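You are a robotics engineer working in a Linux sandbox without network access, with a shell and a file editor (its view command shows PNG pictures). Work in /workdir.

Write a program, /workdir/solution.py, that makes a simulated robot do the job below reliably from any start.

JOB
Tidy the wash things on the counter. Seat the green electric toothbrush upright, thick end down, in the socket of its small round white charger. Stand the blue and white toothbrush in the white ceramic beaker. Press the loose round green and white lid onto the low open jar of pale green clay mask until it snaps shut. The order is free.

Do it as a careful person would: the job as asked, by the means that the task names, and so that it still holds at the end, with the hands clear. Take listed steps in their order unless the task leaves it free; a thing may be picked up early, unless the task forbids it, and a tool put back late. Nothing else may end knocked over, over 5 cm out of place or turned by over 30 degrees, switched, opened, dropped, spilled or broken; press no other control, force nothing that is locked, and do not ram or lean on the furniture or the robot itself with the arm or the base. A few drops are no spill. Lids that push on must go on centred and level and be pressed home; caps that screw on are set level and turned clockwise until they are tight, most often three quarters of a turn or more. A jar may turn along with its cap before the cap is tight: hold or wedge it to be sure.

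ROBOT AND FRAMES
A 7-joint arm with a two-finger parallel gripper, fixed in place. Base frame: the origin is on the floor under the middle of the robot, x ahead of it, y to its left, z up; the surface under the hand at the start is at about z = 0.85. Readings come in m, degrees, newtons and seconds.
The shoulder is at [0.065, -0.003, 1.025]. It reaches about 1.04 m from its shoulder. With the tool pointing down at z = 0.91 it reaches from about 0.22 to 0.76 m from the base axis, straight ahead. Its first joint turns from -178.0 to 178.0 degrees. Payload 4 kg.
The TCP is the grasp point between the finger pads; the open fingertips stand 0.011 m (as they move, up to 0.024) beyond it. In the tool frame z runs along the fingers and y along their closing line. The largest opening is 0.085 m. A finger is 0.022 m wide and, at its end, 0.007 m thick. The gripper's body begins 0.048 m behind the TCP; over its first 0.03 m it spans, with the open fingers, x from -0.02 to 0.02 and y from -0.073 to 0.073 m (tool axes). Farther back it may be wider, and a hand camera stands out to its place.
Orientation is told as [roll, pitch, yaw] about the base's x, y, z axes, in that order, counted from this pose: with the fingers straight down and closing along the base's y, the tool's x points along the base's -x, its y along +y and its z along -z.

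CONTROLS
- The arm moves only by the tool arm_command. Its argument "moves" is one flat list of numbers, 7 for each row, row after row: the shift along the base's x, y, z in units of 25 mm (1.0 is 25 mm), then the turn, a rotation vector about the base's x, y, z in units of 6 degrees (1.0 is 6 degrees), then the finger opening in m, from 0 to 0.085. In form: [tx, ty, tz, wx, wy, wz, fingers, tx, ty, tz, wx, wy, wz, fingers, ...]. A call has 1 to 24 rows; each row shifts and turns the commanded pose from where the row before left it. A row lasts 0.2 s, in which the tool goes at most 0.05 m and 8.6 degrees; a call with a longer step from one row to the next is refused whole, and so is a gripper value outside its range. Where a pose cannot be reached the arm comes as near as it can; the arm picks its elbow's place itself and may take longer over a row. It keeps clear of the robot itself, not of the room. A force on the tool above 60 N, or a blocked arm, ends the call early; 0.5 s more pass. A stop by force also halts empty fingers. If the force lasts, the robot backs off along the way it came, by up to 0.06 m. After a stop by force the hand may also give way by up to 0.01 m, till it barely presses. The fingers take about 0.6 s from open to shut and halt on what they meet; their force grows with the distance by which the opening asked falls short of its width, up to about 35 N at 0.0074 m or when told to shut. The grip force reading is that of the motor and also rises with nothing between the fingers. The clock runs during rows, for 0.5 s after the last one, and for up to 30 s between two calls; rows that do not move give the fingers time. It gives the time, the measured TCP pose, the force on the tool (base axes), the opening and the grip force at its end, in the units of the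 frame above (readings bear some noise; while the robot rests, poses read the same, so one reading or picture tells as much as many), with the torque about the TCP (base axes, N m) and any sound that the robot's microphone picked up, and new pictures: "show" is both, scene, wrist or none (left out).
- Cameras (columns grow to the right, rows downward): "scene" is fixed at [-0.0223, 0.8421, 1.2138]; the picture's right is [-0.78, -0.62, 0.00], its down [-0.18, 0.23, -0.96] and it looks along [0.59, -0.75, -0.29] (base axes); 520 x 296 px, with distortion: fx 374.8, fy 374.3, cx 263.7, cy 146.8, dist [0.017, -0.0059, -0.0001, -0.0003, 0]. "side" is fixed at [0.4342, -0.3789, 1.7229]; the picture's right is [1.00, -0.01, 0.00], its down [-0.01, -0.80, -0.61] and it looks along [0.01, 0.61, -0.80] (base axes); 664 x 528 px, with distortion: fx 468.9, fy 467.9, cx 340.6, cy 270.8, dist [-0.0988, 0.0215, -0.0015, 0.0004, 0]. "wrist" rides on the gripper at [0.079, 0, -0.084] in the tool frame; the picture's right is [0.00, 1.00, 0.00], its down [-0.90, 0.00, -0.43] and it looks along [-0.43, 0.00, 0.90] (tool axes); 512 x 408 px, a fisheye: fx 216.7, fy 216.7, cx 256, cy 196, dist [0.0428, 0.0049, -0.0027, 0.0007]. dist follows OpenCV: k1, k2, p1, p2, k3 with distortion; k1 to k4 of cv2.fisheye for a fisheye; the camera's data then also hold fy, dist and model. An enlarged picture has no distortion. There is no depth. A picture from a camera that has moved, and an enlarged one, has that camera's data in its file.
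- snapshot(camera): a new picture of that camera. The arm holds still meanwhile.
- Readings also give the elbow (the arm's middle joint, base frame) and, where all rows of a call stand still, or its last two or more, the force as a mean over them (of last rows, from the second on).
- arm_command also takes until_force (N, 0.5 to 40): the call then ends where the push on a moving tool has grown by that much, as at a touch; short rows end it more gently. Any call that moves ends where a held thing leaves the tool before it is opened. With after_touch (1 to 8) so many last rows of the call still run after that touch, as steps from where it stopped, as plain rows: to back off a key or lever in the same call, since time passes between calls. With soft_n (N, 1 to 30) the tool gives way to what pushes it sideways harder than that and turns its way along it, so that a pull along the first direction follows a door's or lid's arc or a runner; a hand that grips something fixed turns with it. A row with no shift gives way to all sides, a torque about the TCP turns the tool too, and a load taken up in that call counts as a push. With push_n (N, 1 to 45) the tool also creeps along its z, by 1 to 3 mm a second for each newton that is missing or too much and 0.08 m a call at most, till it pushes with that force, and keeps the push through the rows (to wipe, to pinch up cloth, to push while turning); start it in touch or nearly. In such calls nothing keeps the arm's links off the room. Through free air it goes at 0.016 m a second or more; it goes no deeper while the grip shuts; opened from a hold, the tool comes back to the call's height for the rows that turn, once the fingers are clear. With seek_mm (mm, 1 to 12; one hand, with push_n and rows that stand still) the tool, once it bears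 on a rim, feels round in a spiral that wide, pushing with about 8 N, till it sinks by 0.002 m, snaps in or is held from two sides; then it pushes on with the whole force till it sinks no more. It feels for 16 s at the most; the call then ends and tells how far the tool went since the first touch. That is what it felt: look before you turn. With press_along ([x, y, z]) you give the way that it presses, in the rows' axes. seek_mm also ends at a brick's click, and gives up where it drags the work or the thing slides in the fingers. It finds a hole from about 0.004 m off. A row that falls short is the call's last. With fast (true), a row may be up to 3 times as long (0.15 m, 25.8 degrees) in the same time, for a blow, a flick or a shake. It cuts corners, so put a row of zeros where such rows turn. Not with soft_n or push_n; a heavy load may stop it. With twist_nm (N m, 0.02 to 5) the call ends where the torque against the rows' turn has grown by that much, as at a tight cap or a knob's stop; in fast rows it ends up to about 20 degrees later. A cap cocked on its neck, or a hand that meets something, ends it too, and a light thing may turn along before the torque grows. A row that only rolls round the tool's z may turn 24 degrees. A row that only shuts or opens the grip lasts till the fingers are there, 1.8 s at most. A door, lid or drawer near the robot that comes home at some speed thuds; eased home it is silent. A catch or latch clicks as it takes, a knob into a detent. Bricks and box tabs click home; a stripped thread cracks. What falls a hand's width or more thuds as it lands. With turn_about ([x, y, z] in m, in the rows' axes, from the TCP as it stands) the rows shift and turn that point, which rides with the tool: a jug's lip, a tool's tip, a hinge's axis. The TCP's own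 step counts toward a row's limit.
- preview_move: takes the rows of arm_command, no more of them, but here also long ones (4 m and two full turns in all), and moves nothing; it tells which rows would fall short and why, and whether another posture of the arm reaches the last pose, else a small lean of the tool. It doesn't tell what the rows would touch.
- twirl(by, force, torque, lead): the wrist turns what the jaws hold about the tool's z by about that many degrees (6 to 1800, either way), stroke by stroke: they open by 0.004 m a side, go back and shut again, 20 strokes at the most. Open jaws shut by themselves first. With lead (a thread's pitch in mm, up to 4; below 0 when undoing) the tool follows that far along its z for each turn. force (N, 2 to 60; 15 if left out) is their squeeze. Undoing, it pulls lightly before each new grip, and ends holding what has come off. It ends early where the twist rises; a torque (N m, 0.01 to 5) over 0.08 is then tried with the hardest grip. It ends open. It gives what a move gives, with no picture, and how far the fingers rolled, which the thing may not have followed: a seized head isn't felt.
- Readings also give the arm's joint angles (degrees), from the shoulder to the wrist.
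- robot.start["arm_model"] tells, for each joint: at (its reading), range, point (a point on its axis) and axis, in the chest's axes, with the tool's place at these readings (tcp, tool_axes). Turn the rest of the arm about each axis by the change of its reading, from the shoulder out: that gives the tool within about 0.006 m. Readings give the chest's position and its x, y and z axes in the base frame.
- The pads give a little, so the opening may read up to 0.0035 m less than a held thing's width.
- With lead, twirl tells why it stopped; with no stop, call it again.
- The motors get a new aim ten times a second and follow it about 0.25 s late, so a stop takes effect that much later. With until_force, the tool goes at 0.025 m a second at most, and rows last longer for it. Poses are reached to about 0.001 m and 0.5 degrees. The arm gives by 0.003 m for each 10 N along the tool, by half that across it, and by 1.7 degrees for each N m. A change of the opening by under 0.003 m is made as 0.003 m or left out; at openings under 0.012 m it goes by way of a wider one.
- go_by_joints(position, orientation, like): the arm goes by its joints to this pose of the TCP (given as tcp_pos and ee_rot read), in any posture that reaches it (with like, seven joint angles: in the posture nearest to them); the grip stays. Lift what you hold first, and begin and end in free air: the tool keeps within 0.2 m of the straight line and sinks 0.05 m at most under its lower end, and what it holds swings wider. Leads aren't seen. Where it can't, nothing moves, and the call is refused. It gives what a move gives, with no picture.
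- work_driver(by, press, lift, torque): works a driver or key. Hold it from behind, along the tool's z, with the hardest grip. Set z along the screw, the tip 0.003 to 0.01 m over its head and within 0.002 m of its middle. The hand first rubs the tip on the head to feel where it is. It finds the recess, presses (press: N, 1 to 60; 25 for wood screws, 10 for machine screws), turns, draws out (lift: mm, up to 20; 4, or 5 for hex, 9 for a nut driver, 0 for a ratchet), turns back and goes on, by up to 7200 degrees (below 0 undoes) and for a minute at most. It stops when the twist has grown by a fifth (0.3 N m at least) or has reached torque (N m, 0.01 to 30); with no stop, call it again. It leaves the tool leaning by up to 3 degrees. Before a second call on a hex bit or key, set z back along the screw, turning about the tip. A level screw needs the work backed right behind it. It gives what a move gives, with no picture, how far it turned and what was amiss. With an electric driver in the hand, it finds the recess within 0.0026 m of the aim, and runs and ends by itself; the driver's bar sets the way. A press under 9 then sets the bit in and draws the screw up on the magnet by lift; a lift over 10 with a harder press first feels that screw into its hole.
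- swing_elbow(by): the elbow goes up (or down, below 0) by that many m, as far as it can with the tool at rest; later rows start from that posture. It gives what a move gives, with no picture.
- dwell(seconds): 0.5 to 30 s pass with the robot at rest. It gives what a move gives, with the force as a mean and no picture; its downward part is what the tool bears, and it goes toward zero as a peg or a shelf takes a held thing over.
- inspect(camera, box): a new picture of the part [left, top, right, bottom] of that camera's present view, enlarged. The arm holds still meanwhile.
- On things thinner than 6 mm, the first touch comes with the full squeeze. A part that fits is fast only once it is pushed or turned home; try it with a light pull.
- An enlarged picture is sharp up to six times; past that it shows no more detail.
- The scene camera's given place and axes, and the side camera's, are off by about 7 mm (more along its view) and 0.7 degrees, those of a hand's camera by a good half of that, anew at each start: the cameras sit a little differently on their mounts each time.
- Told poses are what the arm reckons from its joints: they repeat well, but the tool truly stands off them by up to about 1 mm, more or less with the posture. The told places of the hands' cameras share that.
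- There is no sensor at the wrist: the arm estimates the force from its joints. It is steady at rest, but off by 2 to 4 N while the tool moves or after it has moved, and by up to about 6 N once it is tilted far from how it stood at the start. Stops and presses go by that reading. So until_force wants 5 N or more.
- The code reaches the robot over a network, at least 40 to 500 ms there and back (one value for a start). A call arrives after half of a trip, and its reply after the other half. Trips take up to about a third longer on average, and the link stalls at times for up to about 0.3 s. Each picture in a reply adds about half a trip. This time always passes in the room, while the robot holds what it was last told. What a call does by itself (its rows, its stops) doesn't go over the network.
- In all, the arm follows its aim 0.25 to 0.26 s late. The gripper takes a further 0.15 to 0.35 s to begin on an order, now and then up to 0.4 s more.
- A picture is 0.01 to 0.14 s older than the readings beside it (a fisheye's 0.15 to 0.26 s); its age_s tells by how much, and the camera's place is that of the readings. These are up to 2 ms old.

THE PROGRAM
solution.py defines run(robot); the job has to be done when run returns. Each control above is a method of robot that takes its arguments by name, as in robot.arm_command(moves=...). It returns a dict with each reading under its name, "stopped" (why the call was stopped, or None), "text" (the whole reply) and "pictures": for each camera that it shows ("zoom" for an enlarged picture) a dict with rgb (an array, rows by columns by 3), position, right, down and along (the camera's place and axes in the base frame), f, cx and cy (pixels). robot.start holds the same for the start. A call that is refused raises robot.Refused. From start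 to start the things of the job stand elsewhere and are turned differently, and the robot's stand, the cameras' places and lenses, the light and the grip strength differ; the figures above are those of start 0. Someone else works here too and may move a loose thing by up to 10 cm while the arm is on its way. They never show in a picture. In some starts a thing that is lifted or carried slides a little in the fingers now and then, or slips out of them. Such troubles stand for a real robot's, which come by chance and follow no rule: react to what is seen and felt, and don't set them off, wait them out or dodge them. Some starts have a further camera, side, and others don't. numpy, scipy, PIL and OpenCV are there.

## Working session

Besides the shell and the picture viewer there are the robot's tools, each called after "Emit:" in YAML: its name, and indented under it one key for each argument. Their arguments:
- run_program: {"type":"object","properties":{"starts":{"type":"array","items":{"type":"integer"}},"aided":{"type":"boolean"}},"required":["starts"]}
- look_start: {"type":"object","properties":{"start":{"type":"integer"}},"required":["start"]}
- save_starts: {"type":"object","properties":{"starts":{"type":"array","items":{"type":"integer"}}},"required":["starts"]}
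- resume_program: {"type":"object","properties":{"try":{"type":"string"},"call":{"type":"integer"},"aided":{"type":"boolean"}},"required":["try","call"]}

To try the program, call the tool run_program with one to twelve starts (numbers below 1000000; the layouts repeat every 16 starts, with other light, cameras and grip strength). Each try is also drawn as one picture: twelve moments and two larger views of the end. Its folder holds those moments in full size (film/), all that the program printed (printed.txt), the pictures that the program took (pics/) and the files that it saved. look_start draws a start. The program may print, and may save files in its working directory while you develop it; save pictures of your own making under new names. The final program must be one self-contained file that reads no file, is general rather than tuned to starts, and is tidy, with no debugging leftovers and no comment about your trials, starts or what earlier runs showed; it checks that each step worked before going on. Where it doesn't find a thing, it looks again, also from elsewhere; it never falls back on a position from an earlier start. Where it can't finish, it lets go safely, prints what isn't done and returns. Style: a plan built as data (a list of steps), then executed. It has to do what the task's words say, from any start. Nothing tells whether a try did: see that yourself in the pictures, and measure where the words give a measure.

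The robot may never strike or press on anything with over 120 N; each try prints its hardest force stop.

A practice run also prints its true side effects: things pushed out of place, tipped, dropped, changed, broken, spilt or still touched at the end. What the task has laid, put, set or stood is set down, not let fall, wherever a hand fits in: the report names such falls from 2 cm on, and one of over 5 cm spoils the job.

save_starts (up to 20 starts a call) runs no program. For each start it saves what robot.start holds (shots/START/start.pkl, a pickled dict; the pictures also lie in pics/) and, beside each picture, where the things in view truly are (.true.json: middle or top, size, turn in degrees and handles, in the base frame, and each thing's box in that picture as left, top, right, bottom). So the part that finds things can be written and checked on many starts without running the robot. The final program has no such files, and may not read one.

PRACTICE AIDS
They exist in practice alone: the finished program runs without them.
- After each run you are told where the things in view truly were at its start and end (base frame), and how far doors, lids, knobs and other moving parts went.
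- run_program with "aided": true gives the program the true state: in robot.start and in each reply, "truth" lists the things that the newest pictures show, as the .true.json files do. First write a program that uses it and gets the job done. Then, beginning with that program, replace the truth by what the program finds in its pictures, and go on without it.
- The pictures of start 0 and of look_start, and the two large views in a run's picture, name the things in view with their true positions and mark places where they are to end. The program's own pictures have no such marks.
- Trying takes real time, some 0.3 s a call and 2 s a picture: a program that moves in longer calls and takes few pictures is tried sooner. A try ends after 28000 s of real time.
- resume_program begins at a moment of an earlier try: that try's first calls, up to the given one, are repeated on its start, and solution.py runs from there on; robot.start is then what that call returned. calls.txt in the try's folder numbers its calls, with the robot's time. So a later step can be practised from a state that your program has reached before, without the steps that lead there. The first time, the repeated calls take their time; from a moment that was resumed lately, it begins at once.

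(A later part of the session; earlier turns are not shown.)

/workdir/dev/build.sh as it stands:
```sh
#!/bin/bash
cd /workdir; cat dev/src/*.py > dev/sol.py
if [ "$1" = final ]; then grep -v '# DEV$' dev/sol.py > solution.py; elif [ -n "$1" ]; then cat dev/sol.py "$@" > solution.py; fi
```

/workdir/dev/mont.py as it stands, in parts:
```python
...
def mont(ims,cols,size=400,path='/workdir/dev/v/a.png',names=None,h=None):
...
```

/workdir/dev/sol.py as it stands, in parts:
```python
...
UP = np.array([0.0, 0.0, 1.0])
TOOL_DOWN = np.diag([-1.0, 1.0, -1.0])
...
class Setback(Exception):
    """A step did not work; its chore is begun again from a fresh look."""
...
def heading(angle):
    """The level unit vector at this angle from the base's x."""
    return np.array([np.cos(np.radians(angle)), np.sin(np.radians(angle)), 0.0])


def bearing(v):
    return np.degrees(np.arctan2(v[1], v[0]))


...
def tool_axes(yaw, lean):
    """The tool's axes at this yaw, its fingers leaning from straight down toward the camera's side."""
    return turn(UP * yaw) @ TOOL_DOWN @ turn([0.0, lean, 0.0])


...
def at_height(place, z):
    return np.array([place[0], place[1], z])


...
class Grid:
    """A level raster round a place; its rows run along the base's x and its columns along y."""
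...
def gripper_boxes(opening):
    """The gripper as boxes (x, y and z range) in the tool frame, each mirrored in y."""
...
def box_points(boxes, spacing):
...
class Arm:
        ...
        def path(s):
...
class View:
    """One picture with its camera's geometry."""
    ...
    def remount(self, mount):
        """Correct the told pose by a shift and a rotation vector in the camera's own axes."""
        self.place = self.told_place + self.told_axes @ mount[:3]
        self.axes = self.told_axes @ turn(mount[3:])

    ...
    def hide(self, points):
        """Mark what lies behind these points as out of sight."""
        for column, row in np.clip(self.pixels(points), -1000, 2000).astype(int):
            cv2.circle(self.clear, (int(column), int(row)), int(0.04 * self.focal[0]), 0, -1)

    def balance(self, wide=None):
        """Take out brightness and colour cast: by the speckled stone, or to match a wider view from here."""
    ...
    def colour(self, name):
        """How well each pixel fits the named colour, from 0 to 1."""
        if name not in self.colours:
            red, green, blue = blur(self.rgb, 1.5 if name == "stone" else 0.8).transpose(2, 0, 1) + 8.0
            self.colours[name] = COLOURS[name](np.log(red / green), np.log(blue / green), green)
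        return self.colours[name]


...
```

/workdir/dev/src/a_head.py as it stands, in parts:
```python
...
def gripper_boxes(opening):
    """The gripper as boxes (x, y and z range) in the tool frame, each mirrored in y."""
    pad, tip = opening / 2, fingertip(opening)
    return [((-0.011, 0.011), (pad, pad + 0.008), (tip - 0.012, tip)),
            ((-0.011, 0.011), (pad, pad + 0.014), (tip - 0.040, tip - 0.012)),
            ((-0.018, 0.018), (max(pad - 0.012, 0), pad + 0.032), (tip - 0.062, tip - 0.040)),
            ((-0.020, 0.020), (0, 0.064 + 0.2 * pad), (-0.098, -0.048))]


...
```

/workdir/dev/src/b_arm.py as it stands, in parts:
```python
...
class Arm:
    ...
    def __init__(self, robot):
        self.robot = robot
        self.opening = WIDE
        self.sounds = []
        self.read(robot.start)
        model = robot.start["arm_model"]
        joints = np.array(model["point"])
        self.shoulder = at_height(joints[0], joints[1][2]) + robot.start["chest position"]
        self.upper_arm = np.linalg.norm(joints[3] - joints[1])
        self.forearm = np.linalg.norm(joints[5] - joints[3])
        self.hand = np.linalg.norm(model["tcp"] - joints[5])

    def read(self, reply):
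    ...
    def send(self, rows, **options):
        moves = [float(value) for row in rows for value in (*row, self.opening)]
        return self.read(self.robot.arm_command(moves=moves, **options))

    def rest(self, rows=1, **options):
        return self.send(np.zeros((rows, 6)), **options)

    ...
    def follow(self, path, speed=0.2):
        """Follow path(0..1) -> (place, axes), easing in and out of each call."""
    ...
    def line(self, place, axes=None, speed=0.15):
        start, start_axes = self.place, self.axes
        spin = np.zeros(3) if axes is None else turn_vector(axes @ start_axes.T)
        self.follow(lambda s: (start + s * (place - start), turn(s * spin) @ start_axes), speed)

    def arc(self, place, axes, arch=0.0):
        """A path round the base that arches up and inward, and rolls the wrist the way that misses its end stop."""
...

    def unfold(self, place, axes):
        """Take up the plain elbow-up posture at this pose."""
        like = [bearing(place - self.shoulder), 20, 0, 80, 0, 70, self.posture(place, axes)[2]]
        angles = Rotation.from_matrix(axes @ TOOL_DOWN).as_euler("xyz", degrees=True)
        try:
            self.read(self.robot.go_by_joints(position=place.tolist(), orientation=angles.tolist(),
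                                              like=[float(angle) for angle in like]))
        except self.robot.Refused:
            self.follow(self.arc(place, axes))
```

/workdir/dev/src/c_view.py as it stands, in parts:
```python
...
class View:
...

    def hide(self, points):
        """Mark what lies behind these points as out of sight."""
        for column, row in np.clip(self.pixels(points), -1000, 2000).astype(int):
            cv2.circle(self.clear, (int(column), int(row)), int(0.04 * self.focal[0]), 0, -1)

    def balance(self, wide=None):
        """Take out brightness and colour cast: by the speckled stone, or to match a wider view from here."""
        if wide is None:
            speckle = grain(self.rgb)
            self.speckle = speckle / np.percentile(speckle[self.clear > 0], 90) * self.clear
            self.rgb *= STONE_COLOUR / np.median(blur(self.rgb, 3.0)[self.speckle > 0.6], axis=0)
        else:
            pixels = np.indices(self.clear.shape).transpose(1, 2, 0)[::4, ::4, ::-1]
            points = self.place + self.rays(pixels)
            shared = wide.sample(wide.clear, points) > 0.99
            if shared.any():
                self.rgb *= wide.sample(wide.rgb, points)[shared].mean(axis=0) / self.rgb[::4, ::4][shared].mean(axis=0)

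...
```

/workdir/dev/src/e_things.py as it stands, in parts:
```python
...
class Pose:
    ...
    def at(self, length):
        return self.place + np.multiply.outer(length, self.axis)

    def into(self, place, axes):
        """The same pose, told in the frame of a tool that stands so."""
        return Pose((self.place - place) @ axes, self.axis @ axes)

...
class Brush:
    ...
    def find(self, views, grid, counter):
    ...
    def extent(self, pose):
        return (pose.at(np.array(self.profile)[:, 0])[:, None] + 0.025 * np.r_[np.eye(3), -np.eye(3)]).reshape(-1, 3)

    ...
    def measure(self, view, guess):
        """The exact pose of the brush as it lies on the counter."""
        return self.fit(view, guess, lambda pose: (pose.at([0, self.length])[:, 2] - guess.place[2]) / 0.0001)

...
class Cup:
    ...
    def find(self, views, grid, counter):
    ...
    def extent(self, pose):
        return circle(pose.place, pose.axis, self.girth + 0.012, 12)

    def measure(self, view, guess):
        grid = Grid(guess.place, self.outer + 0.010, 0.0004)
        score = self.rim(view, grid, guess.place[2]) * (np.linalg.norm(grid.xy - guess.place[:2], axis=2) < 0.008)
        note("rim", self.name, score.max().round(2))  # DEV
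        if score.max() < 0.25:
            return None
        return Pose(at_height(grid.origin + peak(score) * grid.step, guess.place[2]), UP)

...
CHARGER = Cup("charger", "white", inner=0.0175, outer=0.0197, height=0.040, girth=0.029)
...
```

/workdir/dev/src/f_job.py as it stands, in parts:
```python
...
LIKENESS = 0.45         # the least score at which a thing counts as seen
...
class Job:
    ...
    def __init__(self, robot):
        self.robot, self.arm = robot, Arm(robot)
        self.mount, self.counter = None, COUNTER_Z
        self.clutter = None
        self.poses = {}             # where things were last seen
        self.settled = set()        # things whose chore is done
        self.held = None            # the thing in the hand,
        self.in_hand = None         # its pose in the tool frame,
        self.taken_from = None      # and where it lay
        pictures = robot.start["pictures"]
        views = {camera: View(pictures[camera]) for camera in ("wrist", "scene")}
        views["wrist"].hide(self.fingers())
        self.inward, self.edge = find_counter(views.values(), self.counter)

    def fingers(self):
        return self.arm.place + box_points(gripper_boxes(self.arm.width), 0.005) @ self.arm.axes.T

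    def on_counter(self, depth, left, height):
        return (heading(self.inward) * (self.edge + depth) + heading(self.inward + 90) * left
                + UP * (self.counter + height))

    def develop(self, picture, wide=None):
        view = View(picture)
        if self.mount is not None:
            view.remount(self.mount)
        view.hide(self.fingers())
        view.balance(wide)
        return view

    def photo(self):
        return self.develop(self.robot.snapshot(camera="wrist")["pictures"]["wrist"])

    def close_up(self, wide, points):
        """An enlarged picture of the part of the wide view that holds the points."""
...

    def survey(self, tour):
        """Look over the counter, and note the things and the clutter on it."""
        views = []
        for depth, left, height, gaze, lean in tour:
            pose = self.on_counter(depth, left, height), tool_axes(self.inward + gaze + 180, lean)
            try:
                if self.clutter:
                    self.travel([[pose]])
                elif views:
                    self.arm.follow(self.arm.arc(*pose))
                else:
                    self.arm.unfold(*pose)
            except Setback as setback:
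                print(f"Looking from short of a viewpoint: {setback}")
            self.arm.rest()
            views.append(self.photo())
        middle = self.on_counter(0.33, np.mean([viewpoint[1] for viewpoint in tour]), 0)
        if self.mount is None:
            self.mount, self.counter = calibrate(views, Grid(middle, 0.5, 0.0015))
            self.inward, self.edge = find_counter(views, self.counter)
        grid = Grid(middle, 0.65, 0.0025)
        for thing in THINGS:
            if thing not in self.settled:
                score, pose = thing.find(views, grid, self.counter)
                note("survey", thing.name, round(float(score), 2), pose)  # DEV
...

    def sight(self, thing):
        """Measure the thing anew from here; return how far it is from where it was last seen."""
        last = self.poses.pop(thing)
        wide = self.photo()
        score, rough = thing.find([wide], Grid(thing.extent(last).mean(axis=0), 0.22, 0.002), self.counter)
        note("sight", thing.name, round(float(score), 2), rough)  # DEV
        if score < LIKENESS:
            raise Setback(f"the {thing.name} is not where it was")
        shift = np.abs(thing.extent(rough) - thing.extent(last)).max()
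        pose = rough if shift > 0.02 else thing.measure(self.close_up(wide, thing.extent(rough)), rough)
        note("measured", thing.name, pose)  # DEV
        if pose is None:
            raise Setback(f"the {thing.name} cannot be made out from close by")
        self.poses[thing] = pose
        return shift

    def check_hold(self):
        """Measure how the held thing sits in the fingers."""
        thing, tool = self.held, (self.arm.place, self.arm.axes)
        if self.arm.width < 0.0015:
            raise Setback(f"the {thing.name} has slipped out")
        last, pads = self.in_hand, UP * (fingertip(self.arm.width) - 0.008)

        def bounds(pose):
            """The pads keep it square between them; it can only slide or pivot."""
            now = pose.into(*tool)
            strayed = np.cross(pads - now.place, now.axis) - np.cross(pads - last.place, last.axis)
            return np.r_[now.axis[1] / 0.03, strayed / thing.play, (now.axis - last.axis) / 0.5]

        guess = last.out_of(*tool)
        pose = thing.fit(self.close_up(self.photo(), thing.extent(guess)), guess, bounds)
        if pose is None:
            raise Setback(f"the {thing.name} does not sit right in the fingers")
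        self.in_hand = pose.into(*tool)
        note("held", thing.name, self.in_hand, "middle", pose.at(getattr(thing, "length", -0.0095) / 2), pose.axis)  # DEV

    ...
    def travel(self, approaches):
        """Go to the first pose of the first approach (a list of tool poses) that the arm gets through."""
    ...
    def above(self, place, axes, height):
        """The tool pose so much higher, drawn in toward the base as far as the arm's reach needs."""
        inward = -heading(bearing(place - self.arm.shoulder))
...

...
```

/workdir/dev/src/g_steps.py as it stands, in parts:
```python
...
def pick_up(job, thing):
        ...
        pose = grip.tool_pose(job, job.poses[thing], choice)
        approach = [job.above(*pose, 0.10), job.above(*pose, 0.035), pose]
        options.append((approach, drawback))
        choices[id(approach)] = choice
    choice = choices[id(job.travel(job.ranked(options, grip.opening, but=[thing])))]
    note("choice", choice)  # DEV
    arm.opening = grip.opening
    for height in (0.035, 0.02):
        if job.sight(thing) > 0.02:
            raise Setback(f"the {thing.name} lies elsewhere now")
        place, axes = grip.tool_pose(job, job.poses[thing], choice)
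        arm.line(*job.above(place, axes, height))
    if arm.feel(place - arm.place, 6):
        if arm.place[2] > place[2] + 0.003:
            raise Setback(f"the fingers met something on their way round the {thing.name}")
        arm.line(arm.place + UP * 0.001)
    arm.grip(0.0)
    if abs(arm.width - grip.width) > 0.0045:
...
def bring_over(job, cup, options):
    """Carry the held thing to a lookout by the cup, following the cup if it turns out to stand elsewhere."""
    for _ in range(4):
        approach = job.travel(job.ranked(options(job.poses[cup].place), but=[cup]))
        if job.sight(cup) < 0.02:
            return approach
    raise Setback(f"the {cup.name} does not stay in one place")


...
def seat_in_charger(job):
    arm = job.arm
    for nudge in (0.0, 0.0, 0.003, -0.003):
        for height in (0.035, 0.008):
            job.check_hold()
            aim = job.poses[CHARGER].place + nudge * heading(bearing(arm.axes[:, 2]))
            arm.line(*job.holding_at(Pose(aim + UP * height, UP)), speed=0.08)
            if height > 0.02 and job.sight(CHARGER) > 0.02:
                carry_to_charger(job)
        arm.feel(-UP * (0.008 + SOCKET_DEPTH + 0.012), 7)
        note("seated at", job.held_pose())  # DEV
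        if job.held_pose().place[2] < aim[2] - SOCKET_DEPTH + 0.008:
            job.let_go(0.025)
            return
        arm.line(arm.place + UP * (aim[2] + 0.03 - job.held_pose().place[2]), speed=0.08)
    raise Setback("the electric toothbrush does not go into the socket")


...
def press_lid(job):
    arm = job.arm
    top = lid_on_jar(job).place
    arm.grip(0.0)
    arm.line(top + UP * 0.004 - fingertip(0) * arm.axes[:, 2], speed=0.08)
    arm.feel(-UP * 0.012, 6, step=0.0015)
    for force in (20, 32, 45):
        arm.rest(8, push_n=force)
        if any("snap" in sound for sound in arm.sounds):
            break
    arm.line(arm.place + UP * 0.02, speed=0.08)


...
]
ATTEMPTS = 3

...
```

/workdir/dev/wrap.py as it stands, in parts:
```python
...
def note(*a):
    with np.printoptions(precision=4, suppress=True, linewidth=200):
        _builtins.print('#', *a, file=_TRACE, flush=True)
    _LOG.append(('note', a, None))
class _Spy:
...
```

```bash
cd /workdir/dev && python3 - <<'E'
p='src/e_things.py'; s=open(p).read()
s=s.replace("""    def into(self, place, axes):""","""    def gap(self, other):
        \"\"\"How far two poses lie apart, over a hand's length of their axes.\"\"\"
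        return np.linalg.norm(self.at([0, 0.15]) - other.at([0, 0.15]), axis=1).max()

    def into(self, place, axes):""")
open(p,'w').write(s)

p='src/f_job.py'; s=open(p).read()
old=s[s.index("    def sight(self, thing):"):s.index("    def check_hold(self):")]
new='''    def search(self, thing):
        """Look for the thing from three sides of the place where it was lost."""
        spot = at_height(self.lost_at.pop(thing), self.counter)
        views = []
        for side in (-50, 0, 50):
            gaze = bearing(spot) + side
            self.go_near(*self.above(spot - 0.06 * heading(gaze), tool_axes(gaze + 180, 25), 0.2))
            views.append(self.photo())
        score, pose = thing.find(views, Grid(spot, 0.3, 0.002), self.counter)
        note("search", thing.name, round(float(score), 2), pose)  # DEV
        if score > LIKENESS:
            self.poses[thing] = pose

    def lose(self, thing, pose, why):
        """Forget where the thing is, but for a place to search."""
        self.poses.pop(thing, None)
        self.lost_at[thing] = thing.extent(pose).mean(axis=0)
        return Setback(f"the {thing.name} {why}")

    def sight(self, thing):
        """Measure the thing anew from here; tell whether it is still about where it was last seen."""
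        last = self.poses[thing]
        wide = self.photo()
        grid = Grid(thing.extent(last).mean(axis=0), 0.22, 0.002)
        score, rough = thing.find([wide], grid, last.place[2] - thing.height)
        note("sight", thing.name, round(float(score), 2), rough)  # DEV
        if score < LIKENESS:
            raise self.lose(thing, last, "is not where it was")
        stayed = rough.gap(last) < 0.02
        pose = thing.measure(self.close_up(wide, thing.extent(rough)), rough) if stayed else rough
        note("measured", thing.name, pose)  # DEV
        if pose is None:
            raise self.lose(thing, rough, "cannot be made out from close by")
        self.poses[thing] = pose
        return stayed

'''
s=s.replace(old,new)
s=s.replace("""        self.settled = set() ""","""        self.lost_at = {}           # where to search for those that went missing
        self.settled = set() """)
old=s[s.index("            pose = self.on_counter(depth, left, height), tool_axes"):s.index("            views.append(self.photo())\n        middle")]
s=s.replace(old,"""            self.go_near(self.on_counter(depth, left, height), tool_axes(self.inward + gaze + 180, lean))
""")
s=s.replace('''    def survey(self, tour):''','''    def go_near(self, place, axes):
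        """Go to a viewpoint; a picture from short of it will do as well."""
        try:
            if self.clutter:
                self.travel([[(place, axes)]])
            elif self.arm.unfolded:
                self.arm.follow(self.arm.arc(place, axes))
            else:
                self.arm.unfold(place, axes)
        except Setback as setback:
            print(f"Looking from short of a viewpoint: {setback}.")
        self.arm.rest()

    def survey(self, tour):''')
open(p,'w').write(s)

p='src/b_arm.py'; s=open(p).read()
s=s.replace("""        self.sounds = []
""","""        self.unfolded = False
        self.sounds = []
""")
s=s.replace("""        like = [bearing""","""        self.unfolded = True
        like = [bearing""")
s=s.replace('''    def unfold(self''','''    def push(self, force):
        self.rest(8, push_n=force)

    def ease_off(self):
        """After a push the arm's aim lies deep in the work; take it back till the tool lifts."""
        pressed = self.place
        for _ in range(4):
            if np.linalg.norm(self.place - pressed) < 0.008:
                self.send([[*-0.25 * self.axes[:, 2], 0, 0, 0]] * 4 + [np.zeros(6)])

    def unfold(self''')
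open(p,'w').write(s)

p='src/g_steps.py'; s=open(p).read()
s=s.replace("""        if job.sight(thing) > 0.02:
            raise Setback(f"the {thing.name} lies elsewhere now")""","""        if not job.sight(thing):
            raise job.lose(thing, job.poses[thing], "lies elsewhere now")""")
s=s.replace("if job.sight(cup) < 0.02:","if job.sight(cup):")
s=s.replace("job.sight(CHARGER) > 0.02:","not job.sight(CHARGER):")
s=s.replace("""        arm.rest(8, push_n=force)""","""        arm.push(force)""")
s=s.replace("""    arm.line(arm.place + UP * 0.02, speed=0.08)
""","""    arm.ease_off()
""")
s=s.replace("ATTEMPTS = 3","ATTEMPTS = 5")
open(p,'w').write(s)

p='wrap.py'; s=open(p).read()
s=s.replace("_LOG.append(('note', a, None))","_LOG.append(('note', [(x.place, x.axis) if isinstance(x, Pose) else x if isinstance(x, (str, float, int, np.ndarray)) else str(x) for x in a], None))")
open(p,'w').write(s)
E
./build.sh dev/wrap.py
```

```text
(no output)
```

Emit:
run_program:
  starts: [0]
  aided: true

```text
start 0: the program crashed; ended at 455 s after 253 calls; force stops 0; side effects: none; picture: runs/006_start0/film.png
truly, at the start (base frame, m): electric toothbrush middle [0.303, 0.274, 0.864], turned -138.0 degrees; charging cup top [0.669, 0.54, 0.863], turned 132.0 degrees; toothbrush middle [0.434, 0.176, 0.858], turned 42.0 degrees; brush mug top [0.651, 0.403, 0.857], turned 89.0 degrees; clay mask jar middle [0.596, -0.112, 0.875], turned -136.0 degrees; hair dryer middle [0.419, 0.547, 0.888], turned 132.0 degrees; tumbler middle [0.497, 0.387, 0.903], turned 132.0 degrees; hair dryer switch middle [0.462, 0.513, 0.904], slid to 0.0 (shut 0.0, open 0.016); tumbler middle [0.541, 0.292, 0.903], turned 132.0 degrees; coaster middle [0.497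, 0.387, 0.852], turned 132.0 degrees; coaster middle [0.541, 0.292, 0.852], turned 132.0 degrees
truly, at the end (base frame, m): electric toothbrush middle [0.431, 0.408, 0.864], turned -45.0 degrees; charging cup top [0.668, 0.539, 0.863], turned 132.0 degrees; toothbrush middle [0.434, 0.176, 0.858], turned 42.0 degrees; brush mug top [0.651, 0.403, 0.857], turned 89.0 degrees; clay mask jar middle [0.596, -0.112, 0.875], turned -136.0 degrees; toothbrush key middle [0.417, 0.413, 0.859], slid to -0.0 (shut 0.0, open 0.002); tumbler middle [0.496, 0.389, 0.903], turned 142.0 degrees; hair dryer middle [0.393, 0.553, 0.888], turned 148.0 degrees; coaster middle [0.497, 0.384, 0.852], turned 133.0 degrees; hair dryer switch middle [0.444, 0.534, 0.904], slid to 0.0 (shut 0.0, open 0.016); tumbler middle [0.541, 0.292, 0.903], turned 132.0 degrees; coaster middle [0.541, 0.292, 0.852], turned 132.0 degrees; toothbrush beaker middle [0.651, 0.403, 0.903], turned 89.0 degrees; toothbrush charger middle [0.668, 0.539, 0.87], turned 132.0 degrees; guest tray middle [0.718, 0.182, 0.861], turned 132.0 degrees; hair dryer cord middle [0.481, 0.752, 0.861]
truly, parts that move: hair dryer switch slides from 0 (shut) to 16 (open) mm: 0 at the start, 0 to 0 on the way, 0 at the end; toothbrush key slides from 0 (shut) to 2 (open) mm: -0 at the start, -0 to -0 on the way, -0 at the end; top right drawer slides from 0 (shut) to 420 (open) mm: 0 at the start, 0 to 0 on the way, 0 at the end; top left drawer slides from 0 (shut) to 420 (open) mm: 0 at the start, 0 to 0 on the way, 0 at the end; left cupboard door turns from 0 (shut) to 100 (open) degrees: 0 at the start, 0 to 0 on the way, 0 at the end
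 the lid onto the jar yet: the lid cannot be made out from close by.
Could not press the lid onto the jar yet: the lid does not sit right in the fingers.
Could not press the lid onto the jar yet: the lid cannot be made out from close by.
Could not press the lid onto the jar yet: the lid does not sit right in the fingers.
Could not press the lid onto the jar yet: the lid does not sit right in the fingers.
Could not seat the electric toothbrush in its charger yet: the electric toothbrush is not seen upright in the charger.
Could not seat the electric toothbrush in its charger yet: the arm did not get where it was sent.
Traceback (most recent call last):
  File "solution.py", line 1269, in do_chore
    step(job, *arguments)
    ~~~~^^^^^^^^^^^^^^^^^
  File "solution.py", line 1058, in pick_up
    arm.line(*job.above(place, axes, height))
    ~~~~~~~~^^^^^^^^^^^^^^^^^^^^^^^^^^^^^^^^^
  File "solution.py", line 239, in line
    self.follow(lambda s: (start + s * (place - start), turn(s * spin) @ start_axes), speed)
    ~~~~~~~~~~~^^^^^^^^^^^^^^^^^^^^^^^^^^^^^^^^^^^^^^^^^^^^^^^^^^^^^^^^^^^^^^^^^^^^^^^^^^^^^
  File "solution.py", line 234, in follow
    raise Setback("the arm did not get where it was sent")
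<run_path>.Setback: the arm did not get where it was sent

During handling of the above exception, another exception occurred:

Traceback (most recent call last):
  File "solution.py", line 1319, in run
    _run(_Spy(robot))
    ~~~~^^^^^^^^^^^^^
  File "solution.py", line 1280, in run
    undone = [chore for chore, steps in PLAN if not do_chore(job, chore, steps)]
                                                    ~~~~~~~~^^^^^^^^^^^^^^^^^^^
  File "solution.py", line 1274, in do_chore
    job.recover()
    ~~~~~~~~~~~^^
  File "solution.py", line 972, in recover
    arm.line(*self.above(arm.place, arm.axes, rise))
    ~~~~~~~~^^^^^^^^^^^^^^^^^^^^^^^^^^^^^^^^^^^^^^^^
  File "solution.py", line 239, in line
    self.follow(lambda s: (start + s * (place - start), turn(s * spin) @ start_axes), speed)
    ~~~~~~~~~~~^^^^^^^^^^^^^^^^^^^^^^^^^^^^^^^^^^^^^^^^^^^^^^^^^^^^^^^^^^^^^^^^^^^^^^^^^^^^^
  File "solution.py", line 234, in follow
    raise Setback("the arm did not get where it was sent")
<run_path>.Setback: the arm did not get where it was sent
```

```bash
cd /workdir/runs/006_start0 && grep -n "STEP\|SETBACK" trace.txt | tr '\n' ';' | cut -c1-1800; echo; sed -n 42,75p trace.txt | cut -c1-200
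```

```text
1:# STEP locate;40:# STEP pick_up;51:# SETBACK the lid cannot be made out from close by;55:# STEP locate;98:# STEP pick_up;125:# STEP carry_to_jar;136:# STEP set_lid_on;146:# SETBACK the lid does not sit right in the fingers;162:# STEP locate;163:# STEP pick_up;174:# SETBACK the lid cannot be made out from close by;178:# STEP locate;221:# STEP pick_up;249:# STEP carry_to_jar;260:# STEP set_lid_on;264:# SETBACK the lid does not sit right in the fingers;280:# STEP locate;281:# STEP pick_up;310:# STEP carry_to_jar;323:# STEP set_lid_on;328:# SETBACK the lid does not sit right in the fingers;345:# STEP locate;346:# STEP pick_up;373:# STEP carry_to_charger;386:# STEP seat_in_charger;408:# STEP draw_back;417:# STEP check_charger;422:# SETBACK the electric toothbrush is not seen upright in the charger;427:# STEP locate;473:# STEP pick_up;486:# SETBACK the arm did not get where it was sent;

34 prev 20  every row is in reach
# travel arch 0 room 0.07941002700990293 0.028000000000000004
36 arm_ 14  t: 57.5 [0.6979 -0.1414 0.9678] [-0.1 -0.1 168.5] F [0.8 1.6 -0.3] w 0.0852 g 0.1 q [-11.5 53.7 4.1 35.6 -3.3 90.9 2.4]
# choice (180, 0)
38 snap 0 {'camera': 'wrist'} taken
# sight lid 0.8 Pose(place=array([ 0.7   , -0.1426,  0.8603]), axis=array([0., 0., 1.]))
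40 insp 0 {'camera': 'wrist', 'box': [206, 123, 309, 220]} 4.73 times; it has an f cx and cy of its own
# fit [ 0.4587  4.8809  0.0127 -0.0025 -0.0119] inliers 0.57 median mm 0.79
# measured lid None
# SETBACK the lid cannot be made out from close by
44 arm_ 1  t: 60.2 [0.6979 -0.1414 0.9678] [0.0 0.0 168.5] F [0.8 1.7 -0.4] w 0.0852 g 0.1 q [-11.5 53.7 4.1 35.6 -3.3 90.8 2.3]
45 arm_ 5  t: 62.1 [0.698 -0.1419 1.0206] [0.0 0.0 168.5] F [0.1 -0.4 0.6] w 0.0852 g 0.1 q [-11.9 55.4 4.3 22.4 -3.6 102.3 2.0]
46 arm_ 2  t: 63.4 [0.698 -0.1418 1.0207] [0.0 0.0 168.5] F [0.0 -0.3 0.4] w 0.0852 g 0.1 q [-11.9 55.3 4.2 22.4 -3.6 102.3 2.0]
# STEP locate
48 prev 18  every row is in reach
# travel arch 0 room 0.11982041568691823 0.028000000000000004
50 arm_ 21  t: 69.4 [0.3419 0.1735 1.1204] [0.0 14.9 -63.2] F [1.9 0.1 1.8] w 0.0852 g 0.0 q [-9.0 4.1 -28.7 91.1 -12.9 87.3 97.9]
51 arm_ 1  t: 70.6 [0.3421 0.1735 1.1203] [-0.1 14.9 -63.3] F [1.7 -0.1 2.0] w 0.0852 g 0.1 q [-9.0 4.1 -28.7 91.0 -12.8 87.4 97.8]
52 snap 0 {'camera': 'wrist'} taken
53 prev 18  every row is in reach
# travel arch 0 room 0.19411090993587626 0.028000000000000004
55 arm_ 12  t: 75.5 [0.3195 0.2881 1.1211] [-0.1 25.0 -128.0] F [-0.4 -1.3 0.3] w 0.0852 g 0.2 q [-3.5 -9.0 -40.1 103.8 -14.0 59.3 19.1]
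56 arm_ 1  t: 76.6 [0.3196 0.2881 1.1211] [-0.1 25.0 -128.0] F [-0.2 -1.1 0.4] w 0.0852 g 0.1 q [-3.5 -9.0 -40.1 103.8 -14.0 59.3 19.2]
57 snap 0 {'camera': 'wrist'} taken
58 prev 18  every row is in reach
# travel arch 0 room 0.16978236658399284 0.028000000000000004
60 arm_ 8  t: 80.7 [0.4871 0.3711 1.141] [0.3 34.9 -132.8] F [-0.2 -0.6 -0.5] w 0.0852 g 0.0 q [6.0 14.9 -42.3 86.1 11.5 48.0 -2.1]
61 arm_ 1  t: 81.9 [0.4868 0.3709 1.1412] [0.3 35.0 -132.8] F [-0.2 -0.8 -0.4] w 0.0852 g 0.1 q [6.0 14.8 -42.3 86.2 11.5 48.0 -2.1]
62 snap 0 {'camera': 'wrist'} taken
63 prev 18  every row is in reach
# travel arch 0 room 0.17372287934640396 0.028000000000000004
65 arm_ 10  t: 86.4 [0.6543 0.1846 1.1401] [0.0 34.8 -128.1] F [-0.9 1.1 -0.8] w 0.0852 g 0.0 q [-19.3 30.5 -45.5 67.2 2.0 60.8 35.1]
66 arm_ 1  t: 87.6 [0.654 0.1849 1.1403] [0.1 34.8 -128.1] F [-0.8 1.4 -1.0] w 0.0852 g 0.0 q [-19.3 30.4 -45.5 67.2 2.0 60.7 35.1]
67 snap 0 {'camera': 'wrist'} taken
```

```bash
cd /workdir/dev && cat mont.py; cat > rl.py <<'E'
"""replay helpers"""
import pickle, glob, numpy as np, builtins, sys, cv2
sys.path.insert(0,'/workdir/dev')
builtins.note=lambda *a: None
import sol
from sol import *
from mont import mont
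def loud():
    def note(*a):
        with np.printoptions(precision=4, suppress=True, linewidth=200): print('#',*a)
    builtins.note=note
def quiet(): builtins.note=lambda *a: None
class Run:
    def __init__(s, name):
        s.dir=sorted(glob.glob(f'/workdir/runs/{name}'))[-1]
        s.log=pickle.load(open(s.dir+'/calls.pkl','rb'))
        c=[e[1] for e in s.log if e[0]=='note' and e[1][0]=='calib']
        g=c[-1][2]/[1e3,1e3,1e3,1,1,1,1e3]; s.mount=g[:6]; s.counter=0.85+g[6]
    def tool(s,i):
        while not (s.log[i][2] and 'tcp_pos' in s.log[i][2]): i-=1
        r=s.log[i][2]
        return np.array(r['tcp_pos']), Rotation.from_euler('xyz',r['ee_rot'],degrees=True).as_matrix()@TOOL_DOWN, r['grip_width']
    def view(s,i):
        pics=s.log[i][2]['pictures']; zoom='zoom' in pics
        v=View(pics['zoom' if zoom else 'wrist']); v.remount(s.mount)
        p,a,w=s.tool(i); v.hide(p+box_points(gripper_boxes(w),0.005)@a.T)
        wide=None
        if zoom:
            j=i
            while s.log[j][0]!='snapshot': j-=1
            wide=s.view(j)
        v.balance(wide); return v
    def raw(s,i):
        pics=s.log[i][2]['pictures']; return list(pics.values())[0]['rgb']
    def truth(s,i,name):
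        while i>=0:
            for t in (s.log[i][2] or {}).get('truth') or []:
                if t['name']==name and (name!='lid' or t['size'][0]>0.05): return t
            i-=1
def gray(m): return np.dstack([np.clip(np.asarray(m,float)*255,0,255).astype(np.uint8)]*3)
E
grep -n -B2 "SETBACK the lid" ../runs/006_start0/trace.txt | cut -c1-120 | grep -v "^--"; grep -n -B3 "SETBACK the lid cannot" ../runs/006_start0/trace.txt | grep insp | cut -c1-60
```

```text
import cv2,numpy as np
def mont(ims,cols,size=400,path='/workdir/dev/v/a.png',names=None,h=None):
    out=[];h=h or size
    for k,im in enumerate(ims):
        if im.ndim==2: im=np.dstack([im]*3)
        im=np.clip(im,0,255).astype('u1')
        s=min(size/im.shape[1],h/im.shape[0]); im=cv2.resize(im,(int(im.shape[1]*s),int(im.shape[0]*s)),interpolation=cv2.INTER_AREA if s<1 else cv2.INTER_LINEAR)
        im=np.pad(im,((0,h-im.shape[0]),(0,size-im.shape[1]),(0,0)))[:,:,::-1].copy()
        if names: cv2.putText(im,str(names[k]),(4,16),0,0.5,(0,0,255),1,cv2.LINE_AA)
        out.append(im)
    while len(out)%cols: out.append(out[0]*0)
    cv2.imwrite(path,np.vstack([np.hstack(out[i:i+cols]) for i in range(0,len(out),cols)]))
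49-# fit [ 0.4587  4.8809  0.0127 -0.0025 -0.0119] inliers 0.57 median mm 0.79
50-# measured lid None
51:# SETBACK the lid cannot be made out from close by
144-133 insp 0 {'camera': 'wrist', 'box': [164, 142, 358, 303]} 2.29 times; it has an f cx and cy of its own
145-# fit [ 0.9131 -0.3657  1.4338 -1.9571  0.2161] inliers 0.55 median mm 0.84
146:# SETBACK the lid does not sit right in the fingers
172-# fit [ 0.4397  0.7966  0.0227  0.0055 -0.0098] inliers 0.37 median mm 1.43
173-# measured lid None
174:# SETBACK the lid cannot be made out from close by
262-243 insp 0 {'camera': 'wrist', 'box': [170, 150, 346, 295]} 2.59 times; it has an f cx and cy of its own
263-# fit [ 7.9028 -3.9738 12.4634 -4.5281  3.1255] inliers 0.58 median mm 0.63
264:# SETBACK the lid does not sit right in the fingers
326-295 insp 0 {'camera': 'wrist', 'box': [170, 152, 345, 296]} 2.60 times; it has an f cx and cy of its own
327-# fit [ 7.8179 -3.8457 12.4823 -1.2663 -1.03  ] inliers 0.59 median mm 0.73
328:# SETBACK the lid does not sit right in the fingers
48-40 insp 0 {'camera': 'wrist', 'box': [206, 123, 309, 220]
171-155 insp 0 {'camera': 'wrist', 'box': [199, 127, 306, 22
```

```bash
cd /workdir/dev && python3 - <<'E'
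from rl import *
r=Run('006_start0'); ims=[];ms=[]
for i in (40,133,155,243):
    v=r.view(i); ims.append(v.rgb); ms.append(gray(v.colour('green')))
mont(ims+ms,4,330,h=290)
E
```

```text
(no output)
```

View /workdir/dev/v/a.png

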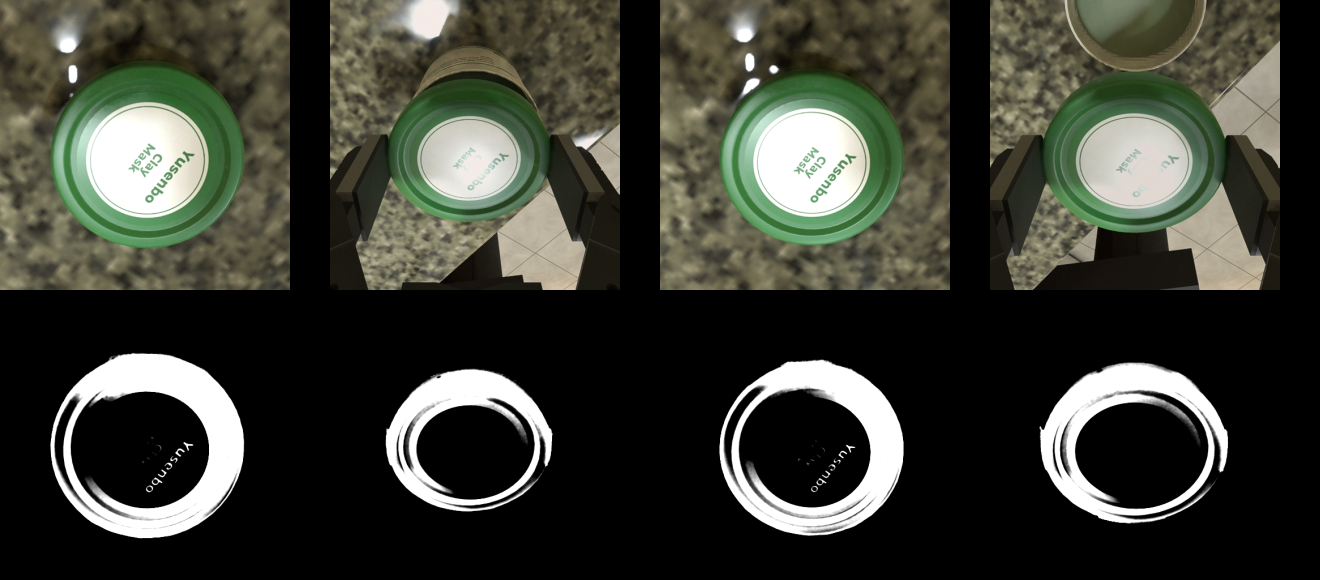

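```bash
cd /workdir/runs/006_start0 && sed -n 346,426p trace.txt | grep -v "snap\|prev\|insp" | sed 's/Pose(place=array(//; s/axis=array(//' | cut -c1-215
```

```text
# STEP pick_up
# ranked [0.025 0.023 0.021 0.021 0.019 0.019]
# travel arch 1 room 0.036028891493334374 0.028000000000000004
313 arm_ 19  t: 329.1 [0.2948 0.2803 0.9767] [0.1 44.8 132.4] F [-0.9 1.3 0.6] w 0.0848 g 0.0 q [59.8 32.4 -28.1 98.7 43.5 91.8 -150.9]
# choice (0.115, 45)
# sight electric toothbrush 0.64 [0.3813, 0.186 , 0.8648]), [-0.6691,  0.7431,  0.    ]))
# fit [-2.2142  2.0953  0.0171  0.3526 -0.0047] inliers 1.0 median mm 0.05
# measured electric toothbrush [0.3787, 0.1878, 0.8648]), [-0.6639,  0.7478, -0.0001]))
320 arm_ 6  t: 333.1 [0.2955 0.2816 0.9121] [0.0 45.1 131.5] F [-0.7 1.6 1.2] w 0.0501 g 0.2 q [61.6 39.0 -25.6 101.9 45.5 85.0 -157.7]
# sight electric toothbrush 0.56 [0.3813, 0.1846, 0.8648]), [-0.6691,  0.7431,  0.    ]))
# fit [-2.2099  3.7111  0.017   0.295  -0.0047] inliers 0.99 median mm 0.06
# measured electric toothbrush [0.3787, 0.188 , 0.8648]), [-0.6647,  0.7471, -0.0001]))
326 arm_ 4  t: 336.8 [0.2962 0.281 0.8978] [0.0 45.1 131.5] F [1.0 2.2 1.4] w 0.0501 g 0.0 q [61.0 40.7 -26.3 102.6 46.6 83.9 -159.6]
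327 arm_ 7 {'until_force': 6} t: 339.2 [0.2955 0.2823 0.877] [0.0 45.1 131.6] F [0.1 0.5 1.6] w 0.0501 g 0.0 q [61.9 43.0 -25.4 103.1 47.5 81.8 -161.6]
328 arm_ 2  t: 341.2 [0.2956 0.2821 0.877] [0.0 45.1 131.5] F [0.2 0.6 1.8] w 0.0264 g 34.7 q [61.8 43.0 -25.4 103.2 47.5 81.7 -161.6]
# grasped [0.08  , 0.0001, 0.0975]), [-0.7059,  0.0028, -0.7083]))
330 arm_ 7  t: 343.6 [0.2953 0.2821 0.9467] [0.0 45.0 131.5] F [-0.4 1.5 -1.6] w 0.0264 g 35.3 q [61.0 35.4 -26.3 100.0 44.0 88.6 -154.1]
   TRUE electric toothbrush [0.303, 0.274, 0.934] -138.0 90
# fit [-0.6123  0.4141  0.9782  0.2428 -0.7148] inliers 0.97 median mm 0.06
# held electric toothbrush [0.081 , 0.0006, 0.0955]), [-0.716 , -0.002 , -0.6981])) middle [0.3022 0.2738 0.935 ] [-0.6611  0.7502 -0.0126]
# STEP carry_to_charger
# ranked [0.019  0.0159 0.0144 0.0142 0.013  0.0122]
# travel arch 3 room 0.03554266900747572 0.028000000000000004
339 arm_ 19  t: 350.7 [0.4386 0.391 1.1256] [39.9 0.5 -104.8] F [0.6 2.7 -1.0] w 0.0264 g 35.1 q [38.4 31.1 -50.2 74.2 62.7 92.9 -12.0]
   TRUE electric toothbrush [0.449, 0.389, 1.112] -15.0 57
340 arm_ 19  t: 355.4 [0.657 0.5332 1.0994] [-0.4 -45.6 19.5] F [-0.9 1.1 -1.6] w 0.0264 g 34.6 q [31.0 53.2 -59.4 48.1 81.2 68.3 122.7]
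   TRUE electric toothbrush [0.668, 0.538, 1.087] 109.0 1
# sight charger 0.99 [0.6679, 0.538 , 0.8908]), [0., 0., 1.]))
# rim charger 0.72
# measured charger [0.669 , 0.5384, 0.8908]), [0., 0., 1.]))
# STEP seat_in_charger
# fit [-0.3088 -0.7782  1.5519  0.0739 -0.2781] inliers 1.0 median mm 0.3
# held electric toothbrush [ 0.0805, -0.    ,  0.0937]), [-0.72  , -0.0024, -0.694 ])) middle [0.668  0.5367 1.0903] [0.0067 0.0049 1.    ]
351 arm_ 7  t: 360.6 [0.6578 0.5346 1.0492] [-0.1 -46.1 19.2] F [-0.6 0.7 -1.3] w 0.0264 g 34.9 q [29.1 55.1 -58.2 55.5 85.0 63.9 115.0]
   TRUE electric toothbrush [0.669, 0.54, 1.037] 109.0 1
# sight charger 0.85 [0.6678, 0.538 , 0.8908]), [0., 0., 1.]))
# rim charger 0.62
# measured charger [0.6691, 0.5389, 0.8908]), [0., 0., 1.]))
# fit [-4.2681 -2.9066 33.7952 14.3297 32.0497] inliers 0.8 median mm 0.37
# held electric toothbrush [ 0.0799, -0.0053,  0.0258]), [-0.9866,  0.0485, -0.1559])) middle [0.6845 0.5442 1.0671] [0.524  0.2341 0.8189]
361 arm_ 8  t: 366.5 [0.6563 0.536 0.9813] [17.7 -80.5 2.6] F [-1.8 0.4 -1.5] w 0.0264 g 35.3 q [30.5 62.3 -43.3 88.0 145.8 70.1 48.8]
   TRUE electric toothbrush [0.671, 0.543, 0.978] 110.0 36
362 arm_ 16 {'until_force': 7} t: 370.6 [0.6568 0.5356 0.9371] [17.9 -80.8 2.4] F [-1.6 -0.7 0.9] w 0.0264 g 34.9 q [31.7 66.7 -40.6 87.7 149.3 72.2 44.8]
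   TRUE electric toothbrush [0.671, 0.542, 0.933] 110.0 50
# seated at [0.6697, 0.5391, 0.854 ]), [-0.0034, -0.0019,  1.    ]))
364 arm_ 2  t: 372.4 [0.6564 0.5357 0.9357] [16.4 -80.5 3.8] F [-0.8 0.4 -1.4] w 0.0512 g 0.1 q [31.7 66.7 -40.6 87.7 149.0 72.0 45.1]
# STEP draw_back
366 arm_ 8  t: 375.0 [0.5916 0.5118 0.947] [16.3 -80.5 4.1] F [1.3 0.9 -2.2] w 0.0512 g 0.1 q [32.6 63.1 -43.1 100.0 146.6 82.0 41.8]
   TRUE electric toothbrush [0.632, 0.532, 0.93] 110.0 66
   TRUE charging cup [0.668, 0.539, 0.863] 131.0 None
   TRUE toothbrush charger [0.668, 0.539, 0.87] 131.0 0
367 arm_ 6  t: 377.2 [0.5638 0.501 1.0116] [16.3 -80.5 3.9] F [0.8 1.2 -1.5] w 0.0852 g 0.1 q [31.9 54.6 -47.1 104.6 139.8 82.0 44.8]
   TRUE electric toothbrush [0.566, 0.523, 0.951] 113.0 35
   TRUE charging cup [0.668, 0.539, 0.863] 132.0 None
   TRUE toothbrush charger [0.668, 0.539, 0.87] 132.0 0
# STEP check_charger
# fit [ -79.1438  -22.1772   10.11   -324.1824 1144.5326] inliers 0.13 median mm 5.23
# standing None
# SETBACK the electric toothbrush is not seen upright in the charger
374 arm_ 1  t: 380.0 [0.5639 0.501 1.0118] [16.4 -80.5 3.8] F [0.8 1.2 -1.3] w 0.0852 g 0.3 q [31.9 54.6 -47.1 104.6 139.8 82.0 44.8]
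375 arm_ 4  t: 381.7 [0.5638 0.5011 1.0204] [16.5 -80.5 3.7] F [-0.5 1.7 -2.7] w 0.0852 g 0.0 q [31.8 53.6 -47.4 104.4 139.1 81.3 45.4]
   TRUE electric toothbrush [0.561, 0.519, 0.955] 112.0 31
376 arm_ 2  t: 383.2 [0.5637 0.501 1.0204] [16.4 -80.5 3.8] F [-0.5 1.9 -2.3] w 0.0852 g 0.1 q [31.8 53.6 -47.4 104.4 139.0 81.3 45.4]
```

```bash
cd /workdir/dev && sed -n 366,408p ../runs/006_start0/trace.txt | grep insp | cut -c1-80; python3 - <<'E'
from rl import *
r=Run('006_start0'); ims=[];ms=[]
idx=[i for i in range(330,361) if r.log[i][0]=='inspect']; print(idx)
for i in (idx[0],idx[2],idx[4],idx[4]-1):
    v=r.view(i); ims.append(v.rgb); ms.append(gray(v.colour('mint')*0.7+0.3*v.clear))
mont(ims+ms,4,340,h=380)
E
```

```text
332 insp 0 {'camera': 'wrist', 'box': [224, 67, 290, 329]} 1.73 times; it has an
343 insp 0 {'camera': 'wrist', 'box': [220, 3, 297, 67]} 4.56 times; it has an f
348 insp 0 {'camera': 'wrist', 'box': [212, 67, 295, 340]} 1.63 times; it has an
354 insp 0 {'camera': 'wrist', 'box': [211, 23, 302, 94]} 4.49 times; it has an 
358 insp 0 {'camera': 'wrist', 'box': [210, 67, 294, 343]} 1.61 times; it has an
[332, 343, 348, 354, 358]
```

View /workdir/dev/v/a.png

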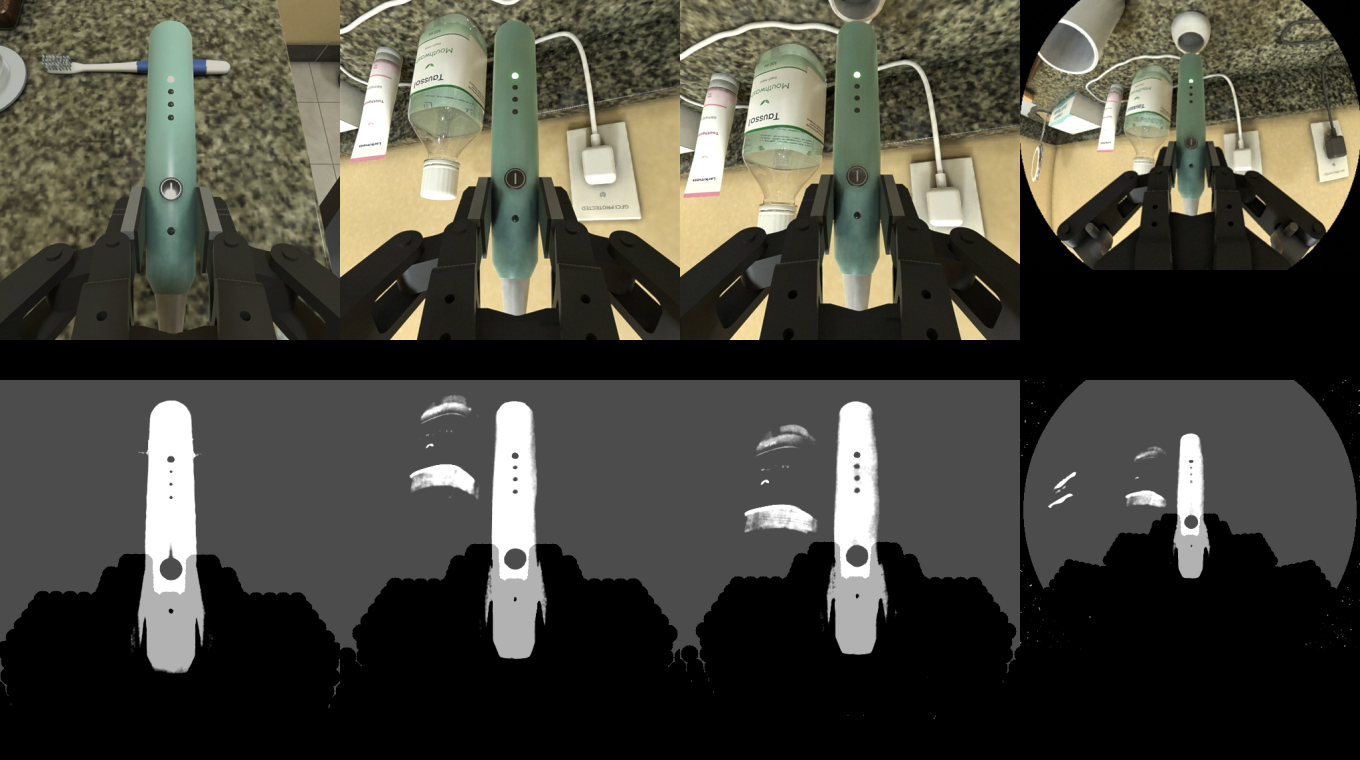

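```bash
cd /workdir/dev && python3 - <<'E'
p='src/c_view.py'; s=open(p).read()
old=s[s.index("    def hide(self, points):"):s.index("    def balance(")]
s=s.replace(old,'''    def hide_gripper(self, place, axes, opening, margin):
        """Mark what lies behind the gripper, grown by this margin, as out of sight."""
        for box, side in itertools.product(gripper_boxes(opening), (1, -1)):
            corners = np.array(list(itertools.product(*np.add(box, [-margin, margin])))) * [1, side, 1]
            points = np.linspace(corners[:, None], corners[None], 5).reshape(-1, 3)
            pixels = np.clip(self.pixels(place + points @ axes.T), -5000, 5000).astype(np.int32)
            cv2.fillConvexPoly(self.clear, cv2.convexHull(pixels), 0)

''')
open(p,'w').write(s)
p='src/a_head.py'; s=open(p).read()
s=s.replace("""            ((-0.018, 0.018), (max(pad - 0.012, 0), pad + 0.032), (tip - 0.062, tip - 0.040)),
            ((-0.020, 0.020), (0, 0.064 + 0.2 * pad), (-0.098, -0.048))]""","""            ((-0.018, 0.018), (min(pad, 0.025), pad + 0.032), (tip - 0.070, tip - 0.040)),
            ((-0.020, 0.020), (0, 0.064 + 0.2 * pad), (-0.098, -0.051))]""")
open(p,'w').write(s)
p='src/f_job.py'; s=open(p).read()
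old=s[s.index("    def fingers(self):"):s.index("    def on_counter(")]
s=s.replace(old,"")
s=s.replace('views["wrist"].hide(self.fingers())','views["wrist"].hide_gripper(self.arm.place, self.arm.axes, self.arm.width, 0.004)')
s=s.replace('view.hide(self.fingers())','view.hide_gripper(self.arm.place, self.arm.axes, self.arm.width, 0.001 if wide else 0.004)')
open(p,'w').write(s)
p='rl.py'; s=open(p).read()
s=s.replace("v.hide(p+box_points(gripper_boxes(w),0.005)@a.T)","v.hide_gripper(p,a,w,0.001 if zoom else 0.004)")
open(p,'w').write(s)
E
./build.sh; python3 - <<'E'
import sys; sys.path.insert(0,'/workdir/dev')
from rl import *
r=Run('006_start0'); ims=[]
for i in (358,357,133,38,322 if r.log[322][0]=='inspect' else 323,321):
    v=r.view(i); im=v.rgb*1.3; im[...,0]+=70*(v.clear==0); ims.append(im)
mont(ims,3,450,h=400)
E
```

```text
(no output)
```

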